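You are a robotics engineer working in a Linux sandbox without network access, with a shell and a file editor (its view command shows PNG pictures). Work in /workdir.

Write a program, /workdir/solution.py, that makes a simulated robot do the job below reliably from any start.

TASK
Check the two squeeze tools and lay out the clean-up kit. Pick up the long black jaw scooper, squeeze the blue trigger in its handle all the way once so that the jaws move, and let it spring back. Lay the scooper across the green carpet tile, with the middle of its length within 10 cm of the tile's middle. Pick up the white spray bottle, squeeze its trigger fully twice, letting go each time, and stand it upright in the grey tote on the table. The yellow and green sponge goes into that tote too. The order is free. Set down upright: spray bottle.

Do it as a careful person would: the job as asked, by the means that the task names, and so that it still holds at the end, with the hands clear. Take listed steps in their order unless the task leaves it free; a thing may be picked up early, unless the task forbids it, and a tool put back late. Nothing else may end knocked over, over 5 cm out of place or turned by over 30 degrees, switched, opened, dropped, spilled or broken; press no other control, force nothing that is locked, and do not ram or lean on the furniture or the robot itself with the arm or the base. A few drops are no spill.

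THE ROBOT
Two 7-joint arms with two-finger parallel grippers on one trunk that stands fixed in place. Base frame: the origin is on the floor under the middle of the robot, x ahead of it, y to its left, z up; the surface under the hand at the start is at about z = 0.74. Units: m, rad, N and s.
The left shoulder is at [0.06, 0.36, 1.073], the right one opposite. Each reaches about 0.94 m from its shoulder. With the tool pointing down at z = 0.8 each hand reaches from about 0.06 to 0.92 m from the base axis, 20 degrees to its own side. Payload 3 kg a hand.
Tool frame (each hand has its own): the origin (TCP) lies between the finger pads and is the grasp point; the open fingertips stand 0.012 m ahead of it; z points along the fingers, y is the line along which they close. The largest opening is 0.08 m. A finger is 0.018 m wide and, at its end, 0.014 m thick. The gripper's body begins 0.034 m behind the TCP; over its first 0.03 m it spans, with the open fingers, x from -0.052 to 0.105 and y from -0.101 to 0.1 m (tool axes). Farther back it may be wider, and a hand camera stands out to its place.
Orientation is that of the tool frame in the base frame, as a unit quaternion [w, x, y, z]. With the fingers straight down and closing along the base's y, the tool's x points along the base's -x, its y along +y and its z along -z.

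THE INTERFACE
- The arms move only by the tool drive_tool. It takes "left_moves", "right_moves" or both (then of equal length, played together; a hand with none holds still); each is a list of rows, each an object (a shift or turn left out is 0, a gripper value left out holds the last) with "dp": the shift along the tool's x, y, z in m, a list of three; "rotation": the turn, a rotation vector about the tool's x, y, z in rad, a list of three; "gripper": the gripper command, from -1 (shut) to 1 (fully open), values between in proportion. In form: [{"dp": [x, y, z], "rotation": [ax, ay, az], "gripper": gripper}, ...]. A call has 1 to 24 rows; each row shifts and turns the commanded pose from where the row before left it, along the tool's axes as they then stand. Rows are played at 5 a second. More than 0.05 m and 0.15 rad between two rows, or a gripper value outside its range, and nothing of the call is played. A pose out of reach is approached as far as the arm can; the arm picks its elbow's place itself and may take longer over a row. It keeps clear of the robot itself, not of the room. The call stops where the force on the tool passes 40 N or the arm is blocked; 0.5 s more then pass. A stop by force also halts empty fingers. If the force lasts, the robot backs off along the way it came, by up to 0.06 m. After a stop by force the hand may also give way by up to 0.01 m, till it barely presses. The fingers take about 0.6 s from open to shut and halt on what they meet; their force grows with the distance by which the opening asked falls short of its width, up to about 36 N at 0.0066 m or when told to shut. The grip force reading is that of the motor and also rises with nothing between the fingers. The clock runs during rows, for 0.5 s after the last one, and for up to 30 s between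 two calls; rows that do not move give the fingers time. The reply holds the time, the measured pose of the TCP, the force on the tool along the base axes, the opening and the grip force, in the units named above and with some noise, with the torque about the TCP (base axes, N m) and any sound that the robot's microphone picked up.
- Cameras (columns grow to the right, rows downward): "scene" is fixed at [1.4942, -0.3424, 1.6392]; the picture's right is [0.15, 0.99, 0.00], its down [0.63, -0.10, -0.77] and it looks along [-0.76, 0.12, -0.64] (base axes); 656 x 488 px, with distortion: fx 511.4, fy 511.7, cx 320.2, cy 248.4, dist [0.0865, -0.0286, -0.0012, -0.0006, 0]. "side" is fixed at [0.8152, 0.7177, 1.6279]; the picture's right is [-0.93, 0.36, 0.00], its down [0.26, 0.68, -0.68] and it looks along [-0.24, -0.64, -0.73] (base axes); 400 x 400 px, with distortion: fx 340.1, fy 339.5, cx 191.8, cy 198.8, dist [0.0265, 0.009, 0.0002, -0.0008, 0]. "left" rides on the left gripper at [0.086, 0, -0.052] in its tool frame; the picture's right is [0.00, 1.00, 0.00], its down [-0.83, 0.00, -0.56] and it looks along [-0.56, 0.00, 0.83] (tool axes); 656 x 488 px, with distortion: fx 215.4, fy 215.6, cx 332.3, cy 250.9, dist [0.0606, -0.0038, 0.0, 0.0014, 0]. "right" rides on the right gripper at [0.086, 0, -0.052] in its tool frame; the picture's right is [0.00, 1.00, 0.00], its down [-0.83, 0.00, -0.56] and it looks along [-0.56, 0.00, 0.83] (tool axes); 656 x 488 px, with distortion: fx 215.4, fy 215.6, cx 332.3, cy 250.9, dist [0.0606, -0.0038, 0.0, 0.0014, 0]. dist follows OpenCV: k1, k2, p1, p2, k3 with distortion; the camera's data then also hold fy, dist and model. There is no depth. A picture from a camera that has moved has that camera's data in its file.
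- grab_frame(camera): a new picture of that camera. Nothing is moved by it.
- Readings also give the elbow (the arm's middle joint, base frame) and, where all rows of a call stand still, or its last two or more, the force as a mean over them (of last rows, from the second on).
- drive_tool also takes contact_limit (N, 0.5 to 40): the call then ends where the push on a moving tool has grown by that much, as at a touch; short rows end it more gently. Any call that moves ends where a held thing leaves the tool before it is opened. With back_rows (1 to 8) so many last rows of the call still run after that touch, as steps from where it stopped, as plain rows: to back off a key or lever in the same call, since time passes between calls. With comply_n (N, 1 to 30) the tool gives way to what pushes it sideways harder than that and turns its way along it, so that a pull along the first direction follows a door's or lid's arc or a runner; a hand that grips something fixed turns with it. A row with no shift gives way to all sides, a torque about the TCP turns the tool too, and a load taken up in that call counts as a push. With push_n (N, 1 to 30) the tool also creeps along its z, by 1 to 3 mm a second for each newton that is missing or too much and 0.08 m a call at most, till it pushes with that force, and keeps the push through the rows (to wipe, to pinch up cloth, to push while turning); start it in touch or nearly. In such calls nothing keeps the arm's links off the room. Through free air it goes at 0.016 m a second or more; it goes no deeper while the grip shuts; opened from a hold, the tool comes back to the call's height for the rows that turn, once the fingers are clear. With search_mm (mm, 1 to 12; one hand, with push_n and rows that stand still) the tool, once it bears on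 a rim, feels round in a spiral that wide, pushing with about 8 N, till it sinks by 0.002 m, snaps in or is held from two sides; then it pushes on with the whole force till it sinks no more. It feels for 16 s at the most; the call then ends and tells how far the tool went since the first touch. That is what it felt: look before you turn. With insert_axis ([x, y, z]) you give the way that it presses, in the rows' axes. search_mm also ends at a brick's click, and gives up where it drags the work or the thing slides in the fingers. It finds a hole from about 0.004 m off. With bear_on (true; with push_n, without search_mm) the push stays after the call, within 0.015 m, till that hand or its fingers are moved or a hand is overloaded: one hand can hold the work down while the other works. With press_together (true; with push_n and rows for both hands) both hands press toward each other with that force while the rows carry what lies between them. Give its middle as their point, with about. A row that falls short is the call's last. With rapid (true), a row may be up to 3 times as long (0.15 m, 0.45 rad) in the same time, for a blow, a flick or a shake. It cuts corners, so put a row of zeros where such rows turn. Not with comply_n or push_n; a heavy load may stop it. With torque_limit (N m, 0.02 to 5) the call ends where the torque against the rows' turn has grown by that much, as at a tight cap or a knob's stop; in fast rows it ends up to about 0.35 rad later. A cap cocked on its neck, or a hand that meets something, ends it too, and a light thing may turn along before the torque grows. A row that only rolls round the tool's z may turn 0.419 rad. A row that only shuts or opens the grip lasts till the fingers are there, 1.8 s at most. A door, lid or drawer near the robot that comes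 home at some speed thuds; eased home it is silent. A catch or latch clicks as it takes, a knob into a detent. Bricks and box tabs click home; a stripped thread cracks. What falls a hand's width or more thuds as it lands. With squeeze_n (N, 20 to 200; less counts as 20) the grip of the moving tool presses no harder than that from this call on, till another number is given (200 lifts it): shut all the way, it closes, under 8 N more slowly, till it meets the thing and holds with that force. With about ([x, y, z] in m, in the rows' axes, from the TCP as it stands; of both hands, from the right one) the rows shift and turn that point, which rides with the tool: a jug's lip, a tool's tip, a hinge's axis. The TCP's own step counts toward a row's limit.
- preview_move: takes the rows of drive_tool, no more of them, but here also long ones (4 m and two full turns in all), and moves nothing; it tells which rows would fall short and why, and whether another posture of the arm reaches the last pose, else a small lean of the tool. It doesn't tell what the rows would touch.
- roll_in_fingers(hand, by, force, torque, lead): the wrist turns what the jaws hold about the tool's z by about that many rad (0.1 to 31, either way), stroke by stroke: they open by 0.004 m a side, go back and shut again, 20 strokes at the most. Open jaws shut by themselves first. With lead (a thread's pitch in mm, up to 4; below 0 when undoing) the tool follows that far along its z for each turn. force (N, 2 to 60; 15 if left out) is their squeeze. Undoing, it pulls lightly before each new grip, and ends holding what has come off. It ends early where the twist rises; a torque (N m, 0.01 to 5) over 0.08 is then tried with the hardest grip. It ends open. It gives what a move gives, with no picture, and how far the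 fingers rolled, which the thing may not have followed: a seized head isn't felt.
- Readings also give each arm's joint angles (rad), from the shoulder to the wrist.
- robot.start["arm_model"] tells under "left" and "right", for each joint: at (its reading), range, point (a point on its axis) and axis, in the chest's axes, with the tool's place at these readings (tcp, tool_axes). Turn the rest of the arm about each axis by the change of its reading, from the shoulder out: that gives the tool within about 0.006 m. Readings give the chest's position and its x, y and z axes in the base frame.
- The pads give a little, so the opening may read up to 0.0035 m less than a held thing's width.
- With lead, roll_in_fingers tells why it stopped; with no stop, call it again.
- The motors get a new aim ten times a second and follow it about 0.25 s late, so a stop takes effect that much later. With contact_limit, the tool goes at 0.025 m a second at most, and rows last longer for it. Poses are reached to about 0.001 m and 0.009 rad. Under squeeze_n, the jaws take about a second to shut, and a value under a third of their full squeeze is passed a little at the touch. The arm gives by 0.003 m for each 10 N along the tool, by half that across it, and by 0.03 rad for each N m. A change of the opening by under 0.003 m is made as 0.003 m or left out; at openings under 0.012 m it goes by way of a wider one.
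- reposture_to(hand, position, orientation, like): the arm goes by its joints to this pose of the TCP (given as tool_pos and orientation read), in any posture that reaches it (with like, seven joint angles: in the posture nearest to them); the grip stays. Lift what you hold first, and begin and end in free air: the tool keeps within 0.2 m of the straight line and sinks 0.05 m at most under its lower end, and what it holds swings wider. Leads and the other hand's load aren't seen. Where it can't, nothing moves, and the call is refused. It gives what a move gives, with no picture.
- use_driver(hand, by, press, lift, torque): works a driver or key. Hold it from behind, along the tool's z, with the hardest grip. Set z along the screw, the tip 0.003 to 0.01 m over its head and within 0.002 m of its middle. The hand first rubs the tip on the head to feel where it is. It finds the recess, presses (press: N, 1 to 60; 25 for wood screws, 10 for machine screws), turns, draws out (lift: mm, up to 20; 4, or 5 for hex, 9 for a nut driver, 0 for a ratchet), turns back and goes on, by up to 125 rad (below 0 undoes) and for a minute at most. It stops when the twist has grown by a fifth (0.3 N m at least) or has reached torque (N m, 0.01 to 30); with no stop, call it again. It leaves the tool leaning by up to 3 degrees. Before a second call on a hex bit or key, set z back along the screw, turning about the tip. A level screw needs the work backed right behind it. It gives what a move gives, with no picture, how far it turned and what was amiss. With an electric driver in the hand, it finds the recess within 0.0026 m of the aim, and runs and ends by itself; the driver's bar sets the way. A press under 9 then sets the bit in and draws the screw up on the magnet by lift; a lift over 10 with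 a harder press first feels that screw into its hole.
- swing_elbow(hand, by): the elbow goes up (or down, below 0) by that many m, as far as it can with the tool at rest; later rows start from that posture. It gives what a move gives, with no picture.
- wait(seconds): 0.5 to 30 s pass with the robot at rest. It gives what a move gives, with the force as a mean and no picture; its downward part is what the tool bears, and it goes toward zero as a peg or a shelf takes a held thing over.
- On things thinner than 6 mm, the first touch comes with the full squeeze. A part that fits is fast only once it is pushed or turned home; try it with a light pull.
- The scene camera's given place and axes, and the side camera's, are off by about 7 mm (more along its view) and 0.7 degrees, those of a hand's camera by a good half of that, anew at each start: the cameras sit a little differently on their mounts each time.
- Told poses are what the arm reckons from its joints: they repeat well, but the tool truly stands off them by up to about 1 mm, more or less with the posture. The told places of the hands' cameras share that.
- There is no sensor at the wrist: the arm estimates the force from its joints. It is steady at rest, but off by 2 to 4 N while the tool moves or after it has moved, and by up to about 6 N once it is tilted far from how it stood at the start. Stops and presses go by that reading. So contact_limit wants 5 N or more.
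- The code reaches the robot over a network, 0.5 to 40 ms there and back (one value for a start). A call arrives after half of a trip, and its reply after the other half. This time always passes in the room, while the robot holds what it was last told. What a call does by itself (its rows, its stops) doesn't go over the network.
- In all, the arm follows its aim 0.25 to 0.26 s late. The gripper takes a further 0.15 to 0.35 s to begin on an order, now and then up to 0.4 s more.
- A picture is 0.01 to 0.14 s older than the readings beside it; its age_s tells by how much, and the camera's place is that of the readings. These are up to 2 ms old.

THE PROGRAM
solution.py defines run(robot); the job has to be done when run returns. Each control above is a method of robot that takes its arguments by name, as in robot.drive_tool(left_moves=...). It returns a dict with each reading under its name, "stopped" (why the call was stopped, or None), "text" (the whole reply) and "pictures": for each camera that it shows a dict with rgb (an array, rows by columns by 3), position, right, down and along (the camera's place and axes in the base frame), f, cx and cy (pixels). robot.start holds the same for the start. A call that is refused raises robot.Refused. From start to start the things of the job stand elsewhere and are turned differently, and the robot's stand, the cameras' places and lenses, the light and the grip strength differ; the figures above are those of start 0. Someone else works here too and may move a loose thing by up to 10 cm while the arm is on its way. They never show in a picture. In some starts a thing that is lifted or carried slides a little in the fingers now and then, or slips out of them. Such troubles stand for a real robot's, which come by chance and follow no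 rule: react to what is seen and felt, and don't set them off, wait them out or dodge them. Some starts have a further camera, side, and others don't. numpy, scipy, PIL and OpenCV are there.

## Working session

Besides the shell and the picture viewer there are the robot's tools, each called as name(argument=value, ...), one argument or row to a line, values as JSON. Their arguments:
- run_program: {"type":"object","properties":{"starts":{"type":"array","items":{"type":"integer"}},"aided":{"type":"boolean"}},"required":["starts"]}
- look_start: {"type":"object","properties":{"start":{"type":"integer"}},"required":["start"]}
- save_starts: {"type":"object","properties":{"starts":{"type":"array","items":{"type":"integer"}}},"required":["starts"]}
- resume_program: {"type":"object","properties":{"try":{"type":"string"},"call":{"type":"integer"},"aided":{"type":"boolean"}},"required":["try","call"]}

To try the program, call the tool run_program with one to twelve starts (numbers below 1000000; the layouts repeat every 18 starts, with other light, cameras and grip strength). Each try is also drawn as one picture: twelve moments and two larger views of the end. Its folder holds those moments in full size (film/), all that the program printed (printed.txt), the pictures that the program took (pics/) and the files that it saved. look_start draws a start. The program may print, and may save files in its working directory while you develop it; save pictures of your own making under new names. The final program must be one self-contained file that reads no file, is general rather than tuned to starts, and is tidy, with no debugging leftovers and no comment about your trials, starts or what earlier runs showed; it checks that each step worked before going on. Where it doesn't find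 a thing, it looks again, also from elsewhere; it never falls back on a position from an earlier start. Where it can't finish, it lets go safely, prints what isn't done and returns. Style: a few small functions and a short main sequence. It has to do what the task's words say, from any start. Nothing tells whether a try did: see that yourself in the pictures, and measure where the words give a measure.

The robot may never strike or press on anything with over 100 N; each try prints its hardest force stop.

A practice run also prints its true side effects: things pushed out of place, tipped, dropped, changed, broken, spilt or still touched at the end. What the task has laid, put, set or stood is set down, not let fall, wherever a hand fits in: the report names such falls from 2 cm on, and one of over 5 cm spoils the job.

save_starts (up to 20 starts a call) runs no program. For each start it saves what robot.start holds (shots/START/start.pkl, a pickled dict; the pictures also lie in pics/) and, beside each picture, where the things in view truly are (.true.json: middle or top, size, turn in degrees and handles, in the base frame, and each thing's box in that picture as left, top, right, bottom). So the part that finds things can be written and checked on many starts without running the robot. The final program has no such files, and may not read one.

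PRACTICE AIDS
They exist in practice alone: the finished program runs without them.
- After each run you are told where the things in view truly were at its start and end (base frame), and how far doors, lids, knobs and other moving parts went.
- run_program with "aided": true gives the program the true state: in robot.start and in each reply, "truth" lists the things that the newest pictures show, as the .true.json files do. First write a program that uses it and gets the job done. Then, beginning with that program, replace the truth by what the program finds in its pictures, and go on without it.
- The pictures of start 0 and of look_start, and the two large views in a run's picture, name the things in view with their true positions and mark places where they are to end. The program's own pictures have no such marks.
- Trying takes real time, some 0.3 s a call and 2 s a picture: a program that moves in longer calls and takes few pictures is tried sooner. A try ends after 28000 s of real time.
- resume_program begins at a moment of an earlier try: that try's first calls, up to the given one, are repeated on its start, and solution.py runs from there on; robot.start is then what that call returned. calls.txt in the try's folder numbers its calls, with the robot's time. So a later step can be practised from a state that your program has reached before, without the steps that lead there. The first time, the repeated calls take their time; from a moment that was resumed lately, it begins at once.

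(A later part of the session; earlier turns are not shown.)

run_program(
  starts=[0,1],
)

```text
start 0: the program ran to its end; ended at 267 s after 159 calls; force stops 0; side effects: none; picture: runs/008_start0/film.png
truly, at the start (base frame, m): sponge middle [0.563, 0.385, 0.756]; grey tote middle [0.815, 0.101, 0.83], turned -174.0 degrees; jaw scooper middle [0.685, -0.443, 0.782], turned 2.0 degrees; scooper trigger middle [0.686, -0.464, 0.784], slid to -0.0 (shut 0.0, open 0.034); carpet tile middle [0.457, -0.558, 0.742], turned -94.0 degrees; spray bottle middle [0.493, 0.131, 0.875], turned 14.0 degrees; spray bottle trigger middle [0.457, 0.123, 0.965], turned to -0.0 degrees (shut 0.0, open 20.0); rack box top [0.815, 0.101, 0.744], turned -174.0 degrees
truly, at the end (base frame, m): sponge middle [0.81, 0.077, 0.76]; grey tote middle [0.815, 0.101, 0.83], turned -174.0 degrees; jaw scooper middle [0.456, -0.474, 0.782], turned 0.0 degrees; scooper trigger middle [0.456, -0.494, 0.784], slid to -0.0 (shut 0.0, open 0.034); carpet tile middle [0.457, -0.558, 0.742], turned -94.0 degrees; spray bottle middle [0.746, 0.175, 0.879], turned -174.0 degrees; spray bottle trigger middle [0.782, 0.179, 0.969], turned to -0.0 degrees (shut 0.0, open 20.0); rack box top [0.815, 0.101, 0.744], turned -174.0 degrees; crumpled paper towel middle [0.458, 0.623, 0.787], its own corners [[0.404, 0.683, 0.741], [0.434, 0.558, 0.74], [0.551, 0.59, 0.766], [0.507, 0.693, 0.759]], 29% lying open
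truly, parts that move: scooper trigger slides from 0 (shut) to 34 (open) mm: -0 at the start, -0 to 34 on the way, -0 at the end; spray bottle trigger turns from 0 (shut) to 20 (open) degrees: -0 at the start, -0 to 20 on the way, -0 at the end; kitchen scale tare button slides from 0 (shut) to 2 (open) mm: -0 at the start, -0 to -0 on the way, -0 at the end; front scooper jaw turns from 0 (shut) to 42 (open) degrees: -0 at the start, -0 to 42 on the way, -0 at the end; back scooper jaw turns from 0 (shut) to 42 (open) degrees: -0 at the start, -0 to 42 on the way, -0 at the end
Trouble: the left hand fell short of its goal
Done: sponge in the tote
Done: spray bottle squeezed twice and stood in the tote
Done: scooper squeezed once and laid across the tile

start 1: the program ran to its end; ended at 208 s after 132 calls; force stops 0; side effects: none; picture: runs/008_start1/film.png
truly, at the start (base frame, m): sponge middle [0.329, 0.117, 0.756]; grey tote middle [0.749, 0.112, 0.83], turned 168.0 degrees; jaw scooper middle [0.585, -0.393, 0.782], turned 2.0 degrees; scooper trigger middle [0.586, -0.414, 0.784], slid to -0.0 (shut 0.0, open 0.034); carpet tile middle [0.42, -0.4, 0.742], turned -90.0 degrees; spray bottle middle [0.464, -0.033, 0.875], turned -97.0 degrees; spray bottle trigger middle [0.469, 0.004, 0.965], turned to -0.0 degrees (shut 0.0, open 20.0); rack box top [0.749, 0.112, 0.744], turned 168.0 degrees
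truly, at the end (base frame, m): sponge middle [0.748, 0.062, 0.76]; grey tote middle [0.749, 0.112, 0.83], turned 168.0 degrees; jaw scooper middle [0.417, -0.426, 0.782], turned 0.0 degrees; scooper trigger middle [0.418, -0.447, 0.784], slid to -0.0 (shut 0.0, open 0.034); carpet tile middle [0.398, -0.497, 0.742], turned -90.0 degrees; spray bottle middle [0.699, 0.186, 0.879], turned 167.0 degrees; spray bottle trigger middle [0.735, 0.178, 0.969], turned to -0.0 degrees (shut 0.0, open 20.0); rack box top [0.749, 0.112, 0.744], turned 168.0 degrees
truly, parts that move: scooper trigger slides from 0 (shut) to 34 (open) mm: -0 at the start, -0 to 34 on the way, -0 at the end; spray bottle trigger turns from 0 (shut) to 20 (open) degrees: -0 at the start, -0 to 20 on the way, -0 at the end; kitchen scale tare button slides from 0 (shut) to 2 (open) mm: -0 at the start, -0 to -0 on the way, -0 at the end; front scooper jaw turns from 0 (shut) to 42 (open) degrees: -0 at the start, -0 to 42 on the way, -0 at the end; back scooper jaw turns from 0 (shut) to 42 (open) degrees: -0 at the start, -0 to 42 on the way, -0 at the end
Done: sponge in the tote
Done: spray bottle squeezed twice and stood in the tote
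Done: scooper squeezed once and laid across the tile
```

View /workdir/runs/008_start0/film.png

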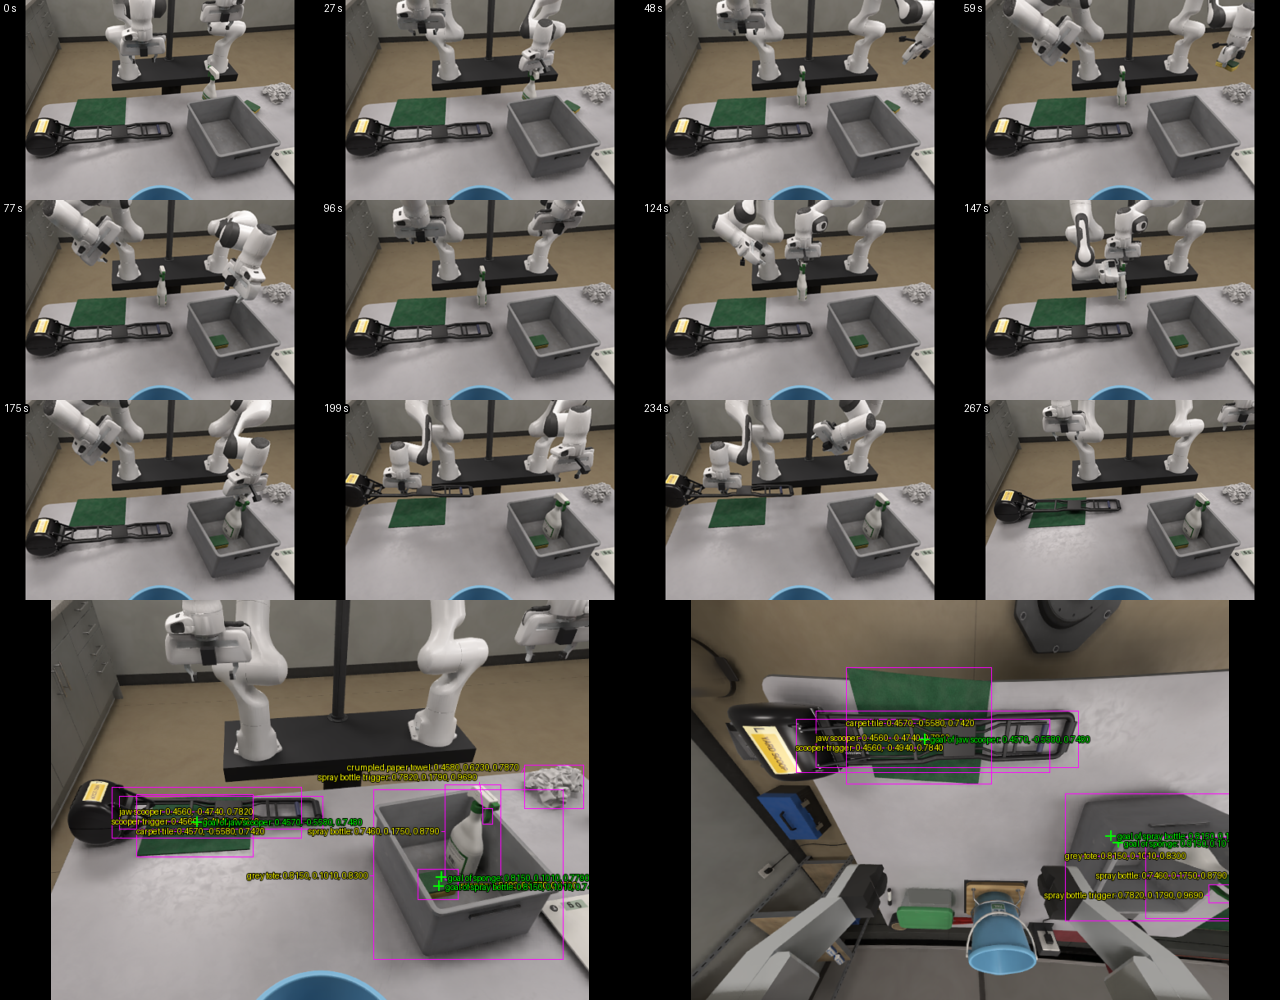

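```bash
cd /workdir && cut -c1-190 runs/008_start0/log.txt
```

```text
   2.1 #1 l survey>travel>move [0.42 0.45 1.2 ] w0.0801 g0 F [ 0  1 -1] q [ 0.1 -0.6 -0.3  2.3 -0.2  1.4 -0.1]  
   3.6 #2 r survey>look_from>travel>move [ 0.5   -0.151  1.26 ] w0.0801 g0 F [ 0 -1  0] q [0.2 0.  0.2 1.5 0.1 2.  0.4]  
   3.6 #3 pic 0 right survey>look_from>look
   3.6    fit xyz d [ 5.874 -0.959 -5.615] rot [0. 0. 0.] q0.46
   6.4 #4 r survey>look_from>travel>move [ 0.501 -0.448  1.259] w0.0801 g0 F [-1 -1  0] q [-0.1 -0.  -0.1  1.6 -0.1  2.  -0.2]  
   6.4 #5 pic 1 right survey>look_from>look
   8.5 #6 l survey>look_from>travel>move [0.5   0.119 1.259] w0.0801 g0 F [ 0 -2  0] q [0.4 0.1 0.1 1.4 0.2 2.  0.5]  
   8.5 #7 pic 2 left survey>look_from>look
   8.5    fit xyz d [ 0.618  1.474 -0.771] rot [0. 0. 0.] q0.60
  10.3 #8 l survey>look_from>travel>move [0.5   0.381 1.26 ] w0.0801 g0 F [-1 -2 -1] q [ 0.1 -0.1 -0.2  1.6 -0.   2.  -0. ]  
  10.3 #9 pic 3 left survey>look_from>look
  10.3    find tote (array([0.817, 0.101]), 6)  q [0.55 0.22 0.22]
  10.3    find tile (array([ 0.458, -0.555]), 86)  q [0.65 0.44 0.38]
  10.3    find scooper (array([ 0.686, -0.482]), 92)  q [0.54 0.32 0.32]
  10.3    find sponge (array([0.566, 0.388]), 32)  q [0.5  0.17 0.19]
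  10.3    find spray bottle (array([0.496, 0.134]), 15)  q [0.39 0.14 0.11]
  20.1 #10 l do_sponge>fetch_bottle>approach>travel>move [0.497 0.153 1.121] w0.0801 g0 F [ 1 -1  1] q [ 0.6 -0.3 -0.1  2.4 -0.3  0.9 -2. ]  
  21.1 #11 l do_sponge>fetch_bottle>approach>travel>move [0.498 0.134 1.109] w0.0801 g0 F [1 1 1] q [ 0.6 -0.3 -0.1  2.4 -0.4  0.9 -2.1]  
  21.1 #12 pic 4 left do_sponge>fetch_bottle>approach>look
  21.1    find spray bottle (array([0.495, 0.131]), 13) moved 0.003 q [0.44 0.1  0.15 0.45]
  22.4 #13 l do_sponge>fetch_bottle>take>move [0.494 0.131 1.029] w0.0801 g0 F [0 0 0] q [ 0.7 -0.1 -0.2  2.3 -0.   0.9 -2.4]  
  24.3 #14 l do_sponge>fetch_bottle>take>move [0.496 0.131 0.994] w0.0801 g0 F [1 2 0] q [ 0.7 -0.1 -0.2  2.4 -0.   0.8 -2.4]  
  26.6 #15 l do_sponge>fetch_bottle>take>grip [0.496 0.131 0.994] w0.0241 g36 F [1 2 0] q [ 0.7 -0.1 -0.2  2.4 -0.   0.8 -2.4]  
  27.9 #16 l do_sponge>fetch_bottle>carry [0.495 0.131 1.039] w0.0241 g36 F [-2 -2 -6] q [ 0.7 -0.1 -0.2  2.3 -0.   1.  -2.4]  
  31.1 #17 l do_sponge>fetch_bottle>carry [ 0.42  -0.161  1.038] w0.0241 g36 F [ 2  0 -7] q [ 0.9  0.3  0.   1.8 -0.   1.1 -1.9]  
  35.9 #18 l do_sponge>fetch_bottle>carry [ 0.419 -0.16   1.038] w0.0238 g36 F [ 1  0 -8] q [ 1.2  0.3 -0.3  1.8  0.1  1.1  0.9]  
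  36.6 #19 l do_sponge>set_down>carry [ 0.42  -0.161  1.025] w0.0238 g36 F [ 2  0 -8] q [ 1.2  0.3 -0.3  1.8  0.1  1.1  0.9]  
  38.8 #20 l do_sponge>set_down [ 0.421 -0.16   0.994] w0.0238 g36 F [ 1 -2 -6] q [ 1.2  0.3 -0.2  1.8  0.1  1.   0.9] !! the force on the tool changed by as much as was  
  39.8 #21 l do_sponge>set_down [ 0.421 -0.16   0.994] w0.0238 g36 F [ 3 -2 -5] q [ 1.2  0.3 -0.2  1.8  0.1  1.   0.9] !! the force on the tool changed by as much as was  
  42.3 #22 l do_sponge>set_down>grip [ 0.42  -0.16   0.994] w0.0801 g0 F [-1 -2  1] q [ 1.2  0.3 -0.2  1.8  0.1  1.   0.9]  
  43.8 #23 l do_sponge>set_down>move [ 0.42  -0.159  1.054] w0.0801 g0 F [1 0 0] q [ 1.2  0.3 -0.2  1.8  0.1  1.1  0.9]  
  44.5 #24 l do_sponge>approach>travel>move [ 0.421 -0.16   1.09 ] w0.0801 g0 F [ 1 -1  0] q [ 1.2  0.2 -0.2  1.7  0.1  1.2  0.9]  
  47.6 #25 l do_sponge>approach>travel>move [0.565 0.389 1.091] w0.0801 g0 F [0 0 2] q [ 0.7 -0.  -0.8  2.   0.1  1.4  0.4]  
  48.3 #26 l do_sponge>approach>travel>move [0.565 0.388 1.06 ] w0.0801 g0 F [ 0 -2  1] q [ 0.7  0.  -0.8  2.   0.1  1.3  0.4]  
  48.3 #27 pic 5 left do_sponge>approach>look
  48.3    find sponge (array([0.564, 0.387]), 32) moved 0.002 q [0.61 0.23 0.2  0.61]
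  50.7 #28 l do_sponge>take>move [0.566 0.386 0.799] w0.0801 g0 F [ 1 -1  1] q [ 0.6  0.5 -0.5  2.3  0.6  0.5  0.1]  
  52.6 #29 l do_sponge>take>move [0.564 0.387 0.764] w0.0801 g0 F [ 0 -1  2] q [ 0.5  0.6 -0.4  2.3  0.7  0.4  0. ]  
  54.7 #30 l do_sponge>take>grip [0.564 0.387 0.764] w0.0493 g5 F [0 0 3] q [ 0.5  0.6 -0.4  2.3  0.7  0.4  0. ]  
  57.0 #31 l do_sponge>carry [0.564 0.386 1.07 ] w0.0493 g5 F [2 0 0] q [ 0.8 -0.2 -0.8  2.2 -0.2  1.1  0.6]  
  59.3 #32 r sponge>recheck_tote>glance>look_from>travel>move [ 0.62 -0.42  1.22] w0.0801 g0 F [ 0 -2  0] q [-0.2  0.3 -0.1  1.3  0.6  2.  -0.6]  
  59.3 #33 pic 6 right do_sponge>recheck_tote>glance>look_from>look
  59.3    find tote (array([0.818, 0.105]), 6) moved 0.005 q [0.44 0.35 0.43 0.44]
  64.8 #34 l do_sponge>carry [0.809 0.082 1.069] w0.0493 g5 F [ 0 -1  0] q [ 0.2  1.   0.3  0.5 -0.1  1.5 -1.1]  
  67.5 #35 l do_sponge>set_down>carry [0.81  0.079 0.809] w0.0493 g5 F [0 0 1] q [ 0.2  1.2  0.2  0.9 -0.   1.  -1.2]  
  69.4 #36 l do_sponge>set_down [0.81  0.08  0.777] w0.0493 g5 F [ 0 -1  1] q [ 0.2  1.2  0.2  0.9 -0.   0.9 -1.2]  
  71.7 #37 l do_sponge>set_down>grip [0.81  0.08  0.777] w0.0801 g0 F [ 1 -1  1] q [ 0.2  1.2  0.2  0.9 -0.   0.9 -1.2]  
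  72.8 #38 l do_sponge>set_down>move [0.809 0.08  0.837] w0.0801 g0 F [0 0 0] q [ 0.2  1.1  0.3  1.  -0.   1.  -1.2]  
  74.6 #39 l do_sponge>approach>travel>move [0.807 0.081 1.069] w0.0801 g0 F [2 0 1] q [ 0.2  1.   0.3  0.5 -0.   1.5 -1.1]  
  74.6 TROUBLE the left hand fell short of its goal
  76.3 #40 l let_go>grip [0.807 0.081 1.069] w0.0801 g0 F [1 0 0] q [ 0.2  1.   0.3  0.5 -0.   1.5 -1.1]  
  77.0 #41 l let_go [0.806 0.084 1.079] w0.0801 g0 F [-1 -1  0] q [ 0.2  1.1  0.3  0.4 -0.   1.6 -1.1]  
  77.7 #42 l let_go [0.805 0.085 1.084] w0.0801 g0 F [ 0  0 -2] q [ 0.2  1.1  0.3  0.4 -0.   1.6 -1.1]  
  81.6 #43 l let_go [0.42  0.45  1.199] w0.0801 g0 F [0 0 0] q [-0.2 -0.6 -0.   2.3 -0.   1.4 -0.2]  
  84.0 #44 r let_go>grip [ 0.62  -0.421  1.22 ] w0.0801 g0 F [ 0 -1  1] q [-0.2  0.3 -0.1  1.3  0.6  2.  -0.6]  
  85.3 #45 r let_go [ 0.637 -0.456  1.266] w0.0801 g0 F [-1 -1  1] q [-0.3  0.6 -0.1  0.8  0.6  2.3 -0.5]  
  86.0 #46 r let_go [ 0.637 -0.456  1.265] w0.0801 g0 F [ 0 -2  0] q [-0.3  0.6 -0.1  0.8  0.6  2.3 -0.5]  
  88.3 #47 r let_go [ 0.421 -0.45   1.2  ] w0.0801 g0 F [-1 -1  2] q [-0.2 -0.6 -0.   2.3 -0.   1.4 -0.2]  
  90.5 #48 r survey>look_from>travel>move [ 0.588 -0.149  1.26 ] w0.0801 g0 F [-1 -1  1] q [0.1 0.4 0.3 1.  0.  2.1 0.4]  
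  90.5 #49 pic 7 right survey>look_from>look
  93.2 #50 r survey>look_from>travel>move [ 0.592 -0.449  1.259] w0.0801 g0 F [-1 -2  1] q [-0.2  0.3  0.1  1.1 -0.1  2.1 -0.1]  
  93.2 #51 pic 8 right survey>look_from>look
  96.4 #52 l survey>look_from>travel>move [0.59 0.12 1.26] w0.0801 g0 F [ 0 -2  1] q [0.2 0.5 0.4 0.9 0.  2.2 0.5]  
  96.4 #53 pic 9 left survey>look_from>look
  98.9 #54 l survey>look_from>travel>move [0.589 0.378 1.261] w0.0801 g0 F [0 0 0] q [-0.2  0.3  0.2  1.2 -0.   2.1  0. ]  
  98.9 #55 pic 10 left survey>look_from>look
  98.9    find tote (array([0.818, 0.101]), 6)  q [0.42 0.15 0.11]
  98.9    find tile (array([ 0.458, -0.555]), 86)  q [0.63 0.49 0.37]
  98.9    find scooper (array([ 0.687, -0.481]), 92)  q [0.57 0.3  0.26]
  98.9    find sponge (array([0.816, 0.078]), 93)  q [0.54 0.29 0.36]
  98.9    find spray bottle (array([ 0.424, -0.157]), -180)  q [0.5  0.18 0.17]
 108.9 #56 l do_bottle>fetch_bottle>approach>travel>move [ 0.447 -0.08   1.131] w0.0801 g0 F [ 2 -1  1] q [ 0.3 -0.   0.6  2.  -0.2  1.  -1.7]  
 110.2 #57 l do_bottle>fetch_bottle>approach>travel>move [ 0.423 -0.156  1.109] w0.0801 g0 F [0 2 1] q [ 0.3  0.2  0.7  1.8 -0.5  1.  -1.9]  
 110.2 #58 pic 11 left do_bottle>fetch_bottle>approach>look
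 110.2    find spray bottle (array([ 0.421, -0.161]), 179) moved 0.005 q [0.54 0.18 0.15 0.53]
 111.5 #59 l do_bottle>fetch_bottle>take>move [ 0.42  -0.161  1.029] w0.0801 g0 F [2 0 0] q [ 0.3  0.4  0.8  1.8 -0.3  1.1 -2. ]  
 113.4 #60 l do_bottle>fetch_bottle>take>move [ 0.422 -0.161  0.993] w0.0801 g0 F [ 0 -1  1] q [ 0.3  0.4  0.7  1.8 -0.3  1.  -2. ]  
 116.6 #61 l do_bottle>fetch_bottle>take>grip [ 0.422 -0.162  0.993] w0.0241 g36 F [ 0 -1  2] q [ 0.3  0.4  0.7  1.8 -0.3  1.  -2. ]  
 117.9 #62 l do_bottle>fetch_bottle>carry [ 0.42  -0.161  1.04 ] w0.0241 g36 F [ 2 -1 -8] q [ 0.3  0.4  0.8  1.8 -0.3  1.1 -2. ]  
 118.6 #63 l do_bottle>fetch_bottle>carry [ 0.42  -0.161  1.039] w0.0241 g36 F [  2   0 -10] q [ 0.3  0.4  0.8  1.8 -0.3  1.1 -2. ]  
 119.3 #64 l do_bottle>fetch_bottle>carry [ 0.421 -0.16   1.039] w0.0241 g35 F [ 0 -1 -7] q [ 0.3  0.4  0.8  1.8 -0.3  1.1 -2. ]  
 124.4 #65 r do_bottle>check_bottle>travel>move [ 0.437 -0.38   1.089] w0.0801 g0 F [ 0 -1  0] q [-0.3 -0.4 -0.1  2.5  0.7  1.4 -2.2]  
 125.1 #66 r do_bottle>check_bottle>travel>move [ 0.436 -0.379  1.079] w0.0801 g0 F [ 1 -2  1] q [-0.3 -0.4 -0.1  2.5  0.7  1.4 -2.2]  
 126.8 #67 r do_bottle>check_bottle>inspect_bottle>move [ 0.437 -0.281  0.999] w0.0801 g0 F [ 0 -3  2] q [-0.2  0.1 -0.1  2.6  1.3  1.7 -2.7]  
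 126.8 #68 pic 12 right do_bottle>check_bottle>inspect_bottle>look
 126.8    fit xzY d [ 1.107 -0.     0.995] rot [ 0. -0.  0.] q0.34
 129.2 #69 r do_bottle>check_bottle>move [ 0.435 -0.159  0.999] w0.0801 g0 F [ 1 -2  2] q [-0.   0.   0.   2.7  1.6  1.6 -2.7]  
 130.7 #70 r do_bottle>check_bottle>squeeze>grip [ 0.436 -0.159  1.001] w0.0640 g0 F [ 1 -2  1] q [-0.   0.   0.   2.7  1.6  1.6 -2.7]  
 131.8 #71 r do_bottle>check_bottle>squeeze>grip [ 0.434 -0.159  1.   ] w0.0616 g6 F [ 5 -3  2] q [-0.   0.   0.   2.7  1.6  1.6 -2.7]  
 132.9 #72 r do_bottle>check_bottle>squeeze>grip [ 0.431 -0.159  0.999] w0.0532 g24 F [ 3 -2  1] q [-0.   0.   0.   2.7  1.6  1.6 -2.7] !! the held thing left the tool; the commanded pose cl
 134.2 #73 r do_bottle>check_bottle>squeeze>grip [ 0.432 -0.159  1.   ] w0.0574 g8 F [ 4 -2  2] q [-0.   0.   0.   2.7  1.6  1.6 -2.7]  
 135.3 #74 r do_bottle>check_bottle>squeeze>grip [ 0.43  -0.159  1.   ] w0.0546 g11 F [ 5 -2  2] q [-0.   0.   0.   2.7  1.6  1.6 -2.7]  
 137.4 #75 r do_bottle>check_bottle>squeeze>grip [ 0.43  -0.159  1.   ] w0.0528 g36 F [ 4 -2  2] q [-0.   0.   0.   2.7  1.6  1.6 -2.7]  
 139.5 #76 r do_bottle>check_bottle>squeeze>grip [ 0.429 -0.159  1.   ] w0.0801 g0 F [ 1 -2  1] q [-0.   0.   0.   2.7  1.6  1.6 -2.7]  
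 140.4 #77 r do_bottle>check_bottle>squeeze>move [ 0.436 -0.159  0.999] w0.0801 g0 F [ 0 -2  3] q [-0.   0.   0.   2.7  1.6  1.6 -2.7]  
 141.5 #78 r do_bottle>check_bottle>inspect_bottle>move [ 0.436 -0.279  0.999] w0.0801 g0 F [ 1 -2  1] q [-0.2  0.1 -0.1  2.6  1.3  1.7 -2.7]  
 141.5 #79 pic 13 right do_bottle>check_bottle>inspect_bottle>look
 141.5    fit xzY d [-0.198 -0.     1.401] rot [-0.   0.4  0. ] q0.34
 143.7 #80 r do_bottle>check_bottle>move [ 0.434 -0.16   1.   ] w0.0801 g0 F [ 1 -3  1] q [-0.   0.   0.   2.7  1.6  1.6 -2.7]  
 145.4 #81 r do_bottle>check_bottle>squeeze>grip [ 0.435 -0.16   1.   ] w0.0644 g1 F [ 3 -3  1] q [-0.   0.   0.   2.7  1.6  1.6 -2.7]  
 147.3 #82 r do_bottle>check_bottle>squeeze>grip [ 0.433 -0.16   1.   ] w0.0612 g6 F [ 3 -2  2] q [-0.   0.   0.   2.7  1.6  1.6 -2.7] !! the held thing left the tool; the commanded pose 
 148.6 #83 r do_bottle>check_bottle>squeeze>grip [ 0.433 -0.16   1.   ] w0.0612 g6 F [ 3 -1  2] q [-0.   0.   0.   2.7  1.6  1.6 -2.7]  
 149.9 #84 r do_bottle>check_bottle>squeeze>grip [ 0.43  -0.16   0.999] w0.0563 g11 F [ 1 -2  1] q [-0.   0.   0.   2.7  1.6  1.6 -2.7] !! the held thing left the tool; the commanded pose cl
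 150.9 #85 r do_bottle>check_bottle>squeeze>grip [ 0.431 -0.16   1.   ] w0.0584 g9 F [ 3 -2  2] q [-0.   0.   0.   2.7  1.6  1.6 -2.7] !! the held thing left the tool; the commanded pose 
 152.6 #86 r do_bottle>check_bottle>squeeze>grip [ 0.429 -0.16   1.   ] w0.0556 g11 F [ 3 -3  1] q [-0.   0.   0.   2.7  1.6  1.6 -2.7]  
 154.5 #87 r do_bottle>check_bottle>squeeze>grip [ 0.428 -0.16   1.   ] w0.0532 g36 F [ 2 -3  2] q [-0.   0.   0.   2.7  1.6  1.6 -2.7]  
 156.6 #88 r do_bottle>check_bottle>squeeze>grip [ 0.428 -0.16   1.   ] w0.0801 g0 F [ 2 -3  1] q [-0.   0.   0.   2.7  1.6  1.6 -2.7]  
 157.5 #89 r do_bottle>check_bottle>squeeze>move [ 0.434 -0.161  1.001] w0.0801 g0 F [ 0 -2  1] q [-0.   0.   0.   2.7  1.6  1.6 -2.7]  
 158.6 #90 r do_bottle>check_bottle>inspect_bottle>move [ 0.436 -0.28   1.   ] w0.0801 g0 F [ 0 -2  2] q [-0.2  0.1 -0.1  2.6  1.3  1.7 -2.7]  
 158.6 #91 pic 14 right do_bottle>check_bottle>inspect_bottle>look
 158.6    fit xzY d [2.782 0.    1.143] rot [-0.   0.3  0. ] q0.34
 160.5 #92 r do_bottle>check_bottle>move [ 0.437 -0.379  1.079] w0.0801 g0 F [ 0 -2  1] q [-0.3 -0.4 -0.1  2.5  0.7  1.4 -2.2]  
 161.2 #93 r bottle>recheck_tote>glance>look_from>travel>move [ 0.437 -0.379  1.09 ] w0.0801 g0 F [ 0 -2  1] q [-0.3 -0.4 -0.1  2.5  0.7  1.4 -2.2]  
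 164.1 #94 r bottle>recheck_tote>glance>look_from>travel>move [ 0.619 -0.419  1.222] w0.0801 g0 F [-1 -1  1] q [-0.3  0.3 -0.   1.3  0.6  2.  -0.6]  
 164.1 #95 pic 15 right do_bottle>recheck_tote>glance>look_from>look
 164.1    find tote (array([0.819, 0.106]), 6) moved 0.005 q [0.43 0.35 0.24 0.43]
 166.0 #96 l do_bottle>carry [ 0.417 -0.16   1.204] w0.0241 g36 F [ 1  1 -9] q [ 0.3  0.3  0.8  1.4 -0.2  1.5 -2. ]  
 169.7 #97 l do_bottle>carry [0.744 0.173 1.204] w0.0241 g36 F [ 1 -1 -7] q [-0.   0.7  0.5  0.8 -0.3  1.7 -2.7]  
 171.8 #98 l do_bottle>set_down>carry [0.742 0.173 1.029] w0.0241 g36 F [-1 -1 -7] q [-0.1  0.6  0.5  1.4 -0.3  1.2 -2.6]  
 174.1 #99 l do_bottle>set_down [0.743 0.174 0.997] w0.0241 g36 F [ 0 -1 -6] q [-0.1  0.6  0.5  1.4 -0.3  1.2 -2.6] !! the force on the tool changed by as much as was  
 175.1 #100 l do_bottle>set_down [0.743 0.174 0.997] w0.0241 g36 F [ 2 -1 -6] q [-0.1  0.6  0.5  1.4 -0.3  1.2 -2.6] !! the force on the tool changed by as much as was  
 177.8 #101 l do_bottle>set_down>grip [0.743 0.174 0.997] w0.0801 g0 F [1 0 1] q [-0.1  0.6  0.5  1.4 -0.3  1.2 -2.6]  
 178.9 #102 l do_bottle>set_down>move [0.742 0.174 1.058] w0.0801 g0 F [ 2 -1  0] q [-0.1  0.6  0.5  1.4 -0.3  1.3 -2.6]  
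 179.6 #103 l do_bottle>approach>travel>move [0.742 0.174 1.09 ] w0.0801 g0 F [-2 -1 -1] q [-0.1  0.6  0.5  1.3 -0.3  1.4 -2.6]  
 180.5 #104 l do_bottle>approach>travel>move [0.742 0.174 1.112] w0.0801 g0 F [1 0 1] q [-0.1  0.4  0.5  1.5 -0.3  1.1 -2.6]  
 180.5 #105 pic 16 left do_bottle>approach>look
 180.5    find spray bottle (array([0.742, 0.173]), -174) moved 0.001 q [0.56 0.15 0.11 0.58]
 182.9 #106 r do_scooper>approach>travel>move [ 0.688 -0.52   1.089] w0.0801 g0 F [0 0 0] q [-0.1  0.5 -0.2  1.3 -0.1  1.6 -0.2]  
 183.8 #107 r do_scooper>approach>travel>move [ 0.689 -0.519  1.01 ] w0.0801 g0 F [-1  0  0] q [-0.1  0.5 -0.2  1.4 -0.1  1.4 -0.2]  
 183.8 #108 pic 17 right do_scooper>approach>look
 183.8    find scooper (array([ 0.689, -0.481]), 92) moved 0.003 q [0.47 0.12 0.21 0.47]
 187.7 #109 r do_scooper>grip [ 0.689 -0.519  1.01 ] w0.0399 g0 F [-1  0  0] q [-0.1  0.5 -0.2  1.4 -0.1  1.4 -0.2]  
 189.6 #110 r do_scooper>take>move [ 0.691 -0.542  0.827] w0.0399 g0 F [-1 -1  0] q [-0.1  0.7 -0.1  1.8 -0.   0.7 -0.3]  
 191.6 #111 r do_scooper>take>move [ 0.691 -0.542  0.79 ] w0.0399 g0 F [ 0 -1  0] q [-0.1  0.7 -0.1  1.8 -0.   0.6 -0.3]  
 193.7 #112 r do_scooper>take>grip [ 0.691 -0.543  0.79 ] w0.0098 g36 F [ 0 -3  2] q [-0.1  0.7 -0.1  1.8 -0.   0.6 -0.3]  
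 195.8 #113 r do_scooper>carry [ 0.691 -0.542  0.9  ] w0.0098 g36 F [-1 -1 -6] q [-0.1  0.5 -0.1  1.8 -0.   0.8 -0.3]  
 198.5 #114 r do_scooper>carry [ 0.45  -0.622  0.902] w0.0098 g36 F [ 0 -1 -5] q [-0.3  0.  -0.3  2.5 -0.2  0.5 -0.4]  
 204.0 #115 l do_scooper>check_scooper>find_handle>travel>move [ 0.49  -0.24   1.091] w0.0801 g0 F [ 1 -2  2] q [0.7 0.8 0.3 0.9 0.  1.5 0.8]  
 204.9 #116 l do_scooper>check_scooper>find_handle>travel>move [ 0.479 -0.258  1.091] w0.0801 g0 F [ 0 -1  2] q [0.7 0.8 0.3 0.9 0.  1.6 1. ]  
 205.7 #117 l do_scooper>check_scooper>find_handle>travel>move [ 0.482 -0.259  1.064] w0.0801 g0 F [0 0 0] q [0.7 0.8 0.3 0.9 0.  1.5 0.9]  
 205.7 #118 pic 18 left do_scooper>check_scooper>find_handle>look
 205.7    fit xyzYZ d [ 1.586  1.913 -1.674] rot [-0.   1.6 -0.3] q0.37
 207.0 #119 l do_scooper>check_scooper>find_handle>move [ 0.48  -0.266  0.955] w0.0801 g0 F [ 2 -2  0] q [0.7 0.8 0.3 1.1 0.1 1.2 0.9]  
 207.0 #120 pic 19 left do_scooper>check_scooper>find_handle>look
 207.0    fit xyzYZ d [-1.001  0.817  3.654] rot [ 0.  -1.4  0.2] q0.39
 208.4 #121 l do_scooper>check_scooper>move [ 0.449 -0.267  0.92 ] w0.0801 g0 F [2 1 0] q [ 1.   0.9  0.1  1.1 -0.2  1.3  1.1]  
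 209.8 #122 l do_scooper>check_scooper>move [ 0.449 -0.271  0.884] w0.0801 g0 F [2 0 1] q [ 1.   0.9  0.1  1.1 -0.2  1.3  1.1]  
 211.1 #123 l do_scooper>check_scooper>move [ 0.448 -0.256  0.884] w0.0801 g0 F [  0 -10   2] q [ 0.9  0.9  0.1  1.2 -0.2  1.2  1.1]  
 212.6 #124 l do_scooper>check_scooper>move [ 0.449 -0.251  0.866] w0.0801 g0 F [  0 -10   2] q [ 0.8  0.7  0.2  1.6 -0.1  0.8  1.1]  
 214.1 #125 l do_scooper>check_scooper>squeeze>grip [ 0.449 -0.252  0.866] w0.0738 g6 F [ -2 -10   2] q [ 0.8  0.7  0.2  1.6 -0.1  0.8  1.1]  
 215.2 #126 l do_scooper>check_scooper>squeeze>grip [ 0.449 -0.249  0.865] w0.0661 g10 F [ 0 -8  1] q [ 0.8  0.7  0.2  1.6 -0.1  0.8  1.1]  
 217.0 #127 l do_scooper>check_scooper>squeeze>grip [ 0.449 -0.247  0.865] w0.0616 g11 F [ 0 -8  1] q [ 0.8  0.7  0.2  1.6 -0.1  0.8  1.1]  
 218.6 #128 l do_scooper>check_scooper>squeeze>grip [ 0.45  -0.245  0.864] w0.0570 g15 F [ 0 -7  1] q [ 0.8  0.7  0.2  1.6 -0.1  0.8  1.1]  
 220.2 #129 l do_scooper>check_scooper>squeeze>grip [ 0.449 -0.244  0.864] w0.0532 g16 F [ 0 -6 -2] q [ 0.8  0.7  0.2  1.6 -0.1  0.7  1. ]  
 222.1 #130 l do_scooper>check_scooper>squeeze>grip [ 0.45  -0.242  0.864] w0.0486 g36 F [ 0 -4  0] q [ 0.8  0.7  0.2  1.6 -0.1  0.8  1. ]  
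 224.2 #131 l do_scooper>check_scooper>squeeze>grip [ 0.449 -0.246  0.865] w0.0801 g0 F [  0 -11   1] q [ 0.8  0.7  0.2  1.6 -0.1  0.7  1. ]  
 225.1 #132 l do_scooper>check_scooper>squeeze>move [ 0.449 -0.251  0.866] w0.0801 g0 F [  0 -10   1] q [ 0.8  0.8  0.2  1.5 -0.1  0.8  1.1]  
 226.2 #133 l do_scooper>check_scooper>move [ 0.45  -0.253  0.882] w0.0801 g1 F [  0 -11  -1] q [ 0.9  0.9  0.1  1.2 -0.2  1.2  1.1]  
 227.3 #134 l do_scooper>check_scooper>move [ 0.45  -0.264  0.886] w0.0798 g0 F [ 1 -1  0] q [ 1.   0.9  0.1  1.1 -0.2  1.3  1.1]  
 229.0 #135 l do_scooper>check_scooper>move [ 0.449 -0.268  0.921] w0.0798 g0 F [ 1  0 -1] q [ 1.   0.9  0.1  1.1 -0.2  1.4  1.1]  
 230.9 #136 l do_scooper>glance>look_from>travel>move [ 0.448 -0.267  1.081] w0.0798 g0 F [ 1  1 -1] q [ 1.   1.   0.1  0.4 -0.2  1.9  1. ]  
 233.9 #137 l do_scooper>glance>look_from>travel>move [ 0.47 -0.08  1.17] w0.0798 g0 F [ 0 -2  0] q [0.3 0.2 0.3 1.7 0.9 1.5 0.1]  
 233.9 #138 pic 20 left do_scooper>glance>look_from>look
 233.9    find tile (array([ 0.459, -0.562]), 86) moved 0.007 q [0.47 0.47 0.26 0.47]
 235.2 #139 r do_scooper>carry [ 0.457 -0.576  0.871] w0.0098 g36 F [ 1 -1 -4] q [-0.2  0.1 -0.3  2.6 -0.2  0.4 -0.4]  
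 236.2 #140 r do_scooper>set_down>carry [ 0.459 -0.577  0.82 ] w0.0098 g36 F [-1 -1 -5] q [-0.2  0.2 -0.2  2.6 -0.1  0.3 -0.3]  
 238.4 #141 r do_scooper>set_down [ 0.459 -0.577  0.79 ] w0.0098 g36 F [ 0  0 -4] q [-0.3  0.3 -0.2  2.6 -0.1  0.2 -0.3] !! the force on the tool changed by as much as was  
 239.3 #142 r do_scooper>set_down [ 0.459 -0.577  0.79 ] w0.0098 g35 F [-1 -1 -4] q [-0.3  0.3 -0.2  2.6 -0.1  0.2 -0.3] !! the force on the tool changed by as much as was  
 241.4 #143 r do_scooper>set_down>grip [ 0.459 -0.577  0.79 ] w0.0399 g0 F [-1 -1  0] q [-0.3  0.3 -0.2  2.6 -0.1  0.2 -0.3]  
 242.8 #144 r do_scooper>set_down>move [ 0.459 -0.577  0.85 ] w0.0399 g0 F [ 0 -1 -1] q [-0.2  0.2 -0.3  2.6 -0.2  0.4 -0.3]  
 244.9 #145 r do_scooper>grip [ 0.459 -0.577  0.85 ] w0.0798 g0 F [ 0  0 -1] q [-0.2  0.2 -0.3  2.6 -0.2  0.4 -0.3]  
 247.8 #146 l do_scooper>travel>move [0.419 0.45  1.199] w0.0798 g0 F [ 0 -1  0] q [-0.2 -0.6 -0.1  2.3 -0.   1.4 -0.2]  
 249.5 #147 r do_scooper>look_from>travel>move [ 0.458 -0.578  1.09 ] w0.0798 g0 F [0 0 0] q [-0.2 -0.3 -0.2  2.4 -0.2  1.  -0.3]  
 251.0 #148 r do_scooper>look_from>travel>move [ 0.4   -0.496  1.24 ] w0.0798 g0 F [ 0 -2  0] q [-0.2 -0.3 -0.1  1.9 -0.2  2.  -0.3]  
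 251.0 #149 pic 21 right do_scooper>look_from>look
 252.5 #150 r do_scooper>look_from>travel>move [ 0.551 -0.496  1.239] w0.0798 g0 F [ 0 -1  0] q [-0.1  0.5 -0.1  1.  -0.2  2.5 -0.3]  
 252.5 #151 pic 22 right do_scooper>look_from>look
 252.5    find scooper (array([ 0.458, -0.513]), 90)  q [0.35 0.16 0.35]
 252.5    find tile (array([ 0.456, -0.556]), 86)  q [0.56 0.56 0.29]
 257.8 #152 l let_go>grip [0.419 0.45  1.199] w0.0798 g0 F [0 0 1] q [-0.2 -0.6 -0.1  2.3 -0.   1.4 -0.2]  
 259.1 #153 l let_go [0.419 0.45  1.259] w0.0798 g0 F [ 0 -1  0] q [-0.1 -0.6 -0.1  2.1 -0.   1.6 -0.2]  
 259.8 #154 l let_go [0.419 0.45  1.259] w0.0798 g0 F [ 0 -1  0] q [-0.1 -0.6 -0.1  2.1 -0.   1.6 -0.2]  
 260.7 #155 l let_go [0.421 0.45  1.2  ] w0.0798 g0 F [0 1 1] q [-0.1 -0.6 -0.1  2.3 -0.   1.4 -0.2]  
 262.4 #156 r let_go>grip [ 0.551 -0.496  1.239] w0.0798 g0 F [-1 -1  0] q [-0.1  0.5 -0.1  1.  -0.2  2.5 -0.3]  
 263.3 #157 r let_go [ 0.568 -0.497  1.256] w0.0798 g0 F [-1 -2  0] q [-0.1  0.8 -0.1  0.4 -0.2  2.7 -0.4]  
 264.0 #158 r let_go [ 0.567 -0.497  1.255] w0.0798 g0 F [ 0 -1  0] q [-0.1  0.8 -0.1  0.5 -0.2  2.7 -0.4]  
 267.0 #159 r let_go [ 0.421 -0.449  1.201] w0.0798 g0 F [0 0 0] q [-0.3 -0.6  0.   2.3  0.   1.4 -0.3]  
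 267.0 END cpu 16.617265219
```

```bash
cd /workdir
ls runs/008_start0 runs/008_start0/* | head -30; grep -n "left the tool" runs/008_start0/calls.txt | head -3; sed -n 70,75p runs/008_start0/calls.txt | cut -c1-300; grep -n -E "squeeze|find |fit|TROUBLE" runs/008_start1/log.txt | cut -c1-150 | sed -e 's/q \[[^]]*\]  *!!/!!/' | tail -52
```

```text
runs/008_start0/calls.txt
runs/008_start0/film.png
runs/008_start0/log.pkl
runs/008_start0/log.txt
runs/008_start0/printed.txt
runs/008_start0/solution.py

runs/008_start0:
calls.txt
film
film.png
log.pkl
log.txt
pics
printed.txt
solution.py

runs/008_start0/film:
00_0s.png
01_27s.png
02_48s.png
03_59s.png
04_77s.png
05_96s.png
06_124s.png
07_147s.png
08_175s.png
09_199s.png
10_234s.png
11_267s.png
70 130.7 s drive_tool
71 131.8 s drive_tool
72 132.9 s drive_tool
73 134.2 s drive_tool
74 135.3 s drive_tool
75 137.4 s drive_tool
4:   4.8    fit xyz d [ 3.418  1.012 -2.97 ] rot [0. 0. 0.] q0.46
9:   9.7    fit xyz d [-3.004 -2.881  1.312] rot [0. 0. 0.] q0.57
12:  12.3    find tote (array([0.748, 0.108]), 167)  q [0.38 0.17 0.23]
13:  12.3    find tile (array([ 0.415, -0.406]), 90)  q [0.49 0.3  0.49]
14:  12.3    find scooper (array([ 0.586, -0.435]), 93)  q [0.42 0.23 0.18]
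15:  12.3    find sponge (array([0.323, 0.116]), 156)  q [0.48 0.26 0.35]
16:  12.3    find spray bottle (array([ 0.46 , -0.038]), -98)  q [0.4  0.09 0.28]
20:  20.6    find sponge (array([0.329, 0.116]), 154) moved 0.006 q [0.61 0.2  0.25 0.59]
27:  32.4    find tote (array([0.746, 0.116]), 169) moved 0.009 q [0.38 0.2  0.38 0.38]
37:  48.6    find sponge (array([0.748, 0.061]), 77) moved 0.006 q [0.63 0.18 0.18 0.63]
41:  51.3    find spray bottle (array([ 0.464, -0.033]), -98) moved 0.006 q [0.47 0.19 0.1  0.48]
52:  68.0    fit xzY d [-2.581  0.    -0.967] rot [0.  1.1 0. ] q0.30
54:  71.7 #42 r do_bottle>check_bottle>squeeze>grip [ 0.435 -0.159  0.997] w0.0641 g1 F [ 0  0 -6] q [ 0.   0.  -0.   2.6  1.6  1.6 -2.7]  
55:  72.8 #43 r do_bottle>check_bottle>squeeze>grip [ 0.433 -0.16   0.998] w0.0618 g8 F [ 1  0 -6] q [ 0.   0.  -0.   2.7  1.6  1.6 -2.7]  
56:  74.4 #44 r do_bottle>check_bottle>squeeze>grip [ 0.431 -0.16   0.998] w0.0581 g8 F [ 2 -1 -7] !! the held 
57:  75.7 #45 r do_bottle>check_bottle>squeeze>grip [ 0.431 -0.16   0.998] w0.0581 g8 F [ 2 -1 -7] q [ 0.   0.  -0.   2.7  1.5  1.6 -2.7]  
58:  77.6 #46 r do_bottle>check_bottle>squeeze>grip [ 0.43  -0.159  0.998] w0.0542 g12 F [ 2 -1 -7] !! the held
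59:  78.5 #47 r do_bottle>check_bottle>squeeze>grip [ 0.43  -0.159  0.998] w0.0546 g12 F [ 0 -1 -6] !! the held
60:  80.6 #48 r do_bottle>check_bottle>squeeze>grip [ 0.429 -0.159  0.998] w0.0530 g44 F [-1 -1 -7] q [ 0.   0.  -0.   2.7  1.5  1.6 -2.7]  
61:  82.5 #49 r do_bottle>check_bottle>squeeze>grip [ 0.43  -0.159  0.998] w0.0800 g0 F [ 0  0 -6] q [ 0.   0.  -0.   2.7  1.5  1.6 -2.7]  
62:  83.4 #50 r do_bottle>check_bottle>squeeze>move [ 0.435 -0.159  0.998] w0.0800 g0 F [ 0 -1 -6] q [ 0.   0.  -0.   2.6  1.5  1.6 -2.7]  
65:  84.6    fit xzY d [-0.929  0.     1.024] rot [-0.   0.6 -0. ] q0.30
67:  88.5 #54 r do_bottle>check_bottle>squeeze>grip [ 0.435 -0.159  1.001] w0.0641 g1 F [ 0 -1 -6] q [ 0.   0.  -0.   2.6  1.5  1.6 -2.7]  
68:  89.6 #55 r do_bottle>check_bottle>squeeze>grip [ 0.433 -0.159  1.001] w0.0618 g7 F [ 1 -1 -6] q [ 0.   0.  -0.   2.6  1.5  1.6 -2.7]  
69:  90.9 #56 r do_bottle>check_bottle>squeeze>grip [ 0.431 -0.159  1.   ] w0.0583 g9 F [ 2  1 -7] !! the held 
70:  92.2 #57 r do_bottle>check_bottle>squeeze>grip [ 0.431 -0.159  1.001] w0.0575 g10 F [ 0  0 -6] q [ 0.   0.  -0.   2.7  1.5  1.6 -2.7]  
71:  93.3 #58 r do_bottle>check_bottle>squeeze>grip [ 0.429 -0.159  1.001] w0.0546 g13 F [ 2  0 -6] q [ 0.   0.  -0.   2.7  1.5  1.6 -2.7]  
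72:  95.2 #59 r do_bottle>check_bottle>squeeze>grip [ 0.429 -0.16   1.   ] w0.0532 g44 F [ 3  0 -6] q [ 0.   0.  -0.   2.7  1.5  1.6 -2.7]  
73:  97.3 #60 r do_bottle>check_bottle>squeeze>grip [ 0.429 -0.16   1.   ] w0.0800 g0 F [ 1 -1 -7] q [ 0.   0.  -0.   2.7  1.5  1.6 -2.7]  
74:  98.2 #61 r do_bottle>check_bottle>squeeze>move [ 0.436 -0.159  1.   ] w0.0800 g0 F [ 1 -1 -7] q [ 0.   0.  -0.   2.6  1.5  1.6 -2.7]  
77:  99.3    fit xzY d [-2.547  0.    -0.578] rot [-0.  1. -0.] q0.32
82: 105.2    find tote (array([0.745, 0.116]), 169) moved 0.009 q [0.41 0.28 0.2  0.41]
93: 121.3    find spray bottle (array([0.697, 0.187]), 167) moved 0.002 q [0.54 0.12 0.4  0.52]
97: 124.6    find scooper (array([ 0.588, -0.433]), 93) moved 0.002 q [0.45 0.14 0.17 0.45]
108: 145.8    fit xyzYZ d [-0.642 -0.145 -2.807] rot [ 0.   2.5 -1.2] q0.47
111: 147.2    fit xyzYZ d [-0.277  0.87   3.288] rot [ 0.  -2.3  0.5] q0.48
116: 154.4 #97 l do_scooper>check_scooper>squeeze>grip [ 0.407 -0.092  0.864] w0.0733 g6 F [ -1 -11   3] q [ 0.7  0.4  0.2  2.2 -0.   0.5  0.9]  
117: 155.5 #98 l do_scooper>check_scooper>squeeze>grip [ 0.407 -0.089  0.864] w0.0655 g9 F [-1 -8  2] q [ 0.7  0.4  0.2  2.2 -0.   0.5  0.9]  
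118: 156.7 #99 l do_scooper>check_scooper>squeeze>grip [ 0.407 -0.086  0.863] w0.0591 g16 F [-1  0  0] !! the h
119: 158.0 #100 l do_scooper>check_scooper>squeeze>grip [ 0.407 -0.087  0.864] w0.0622 g12 F [-2 -6  1] !! the 
120: 159.8 #101 l do_scooper>check_scooper>squeeze>grip [ 0.407 -0.085  0.864] w0.0567 g14 F [-2 -6  1] q [ 0.6  0.4  0.2  2.2 -0.   0.5  0.9]  
121: 161.7 #102 l do_scooper>check_scooper>squeeze>grip [ 0.407 -0.083  0.863] w0.0526 g15 F [-1 -6  1] q [ 0.6  0.4  0.2  2.2 -0.   0.5  0.9]  
122: 163.8 #103 l do_scooper>check_scooper>squeeze>grip [ 0.407 -0.082  0.863] w0.0488 g44 F [-2 -4  1] q [ 0.6  0.4  0.2  2.2 -0.   0.5  0.9]  
123: 166.4 #104 l do_scooper>check_scooper>squeeze>grip [ 0.407 -0.086  0.864] w0.0800 g2 F [ -1 -11   3] q [ 0.6  0.4  0.2  2.2 -0.   0.5  0.9]  
124: 167.1 #105 l do_scooper>check_scooper>squeeze>move [ 0.407 -0.088  0.864] w0.0800 g1 F [ -2 -10   3] q [ 0.7  0.4  0.2  2.2 -0.   0.5  0.9]  
131: 174.8    find tile (array([ 0.395, -0.508]), 90) moved 0.105 q [0.56 0.56 0.56 0.56]
145: 193.7    find scooper (array([ 0.417, -0.468]), 91)  q [0.32 0.17 0.15]
146: 193.7    find tile (array([ 0.398, -0.497]), 91)  q [0.49 0.29 0.28]
```

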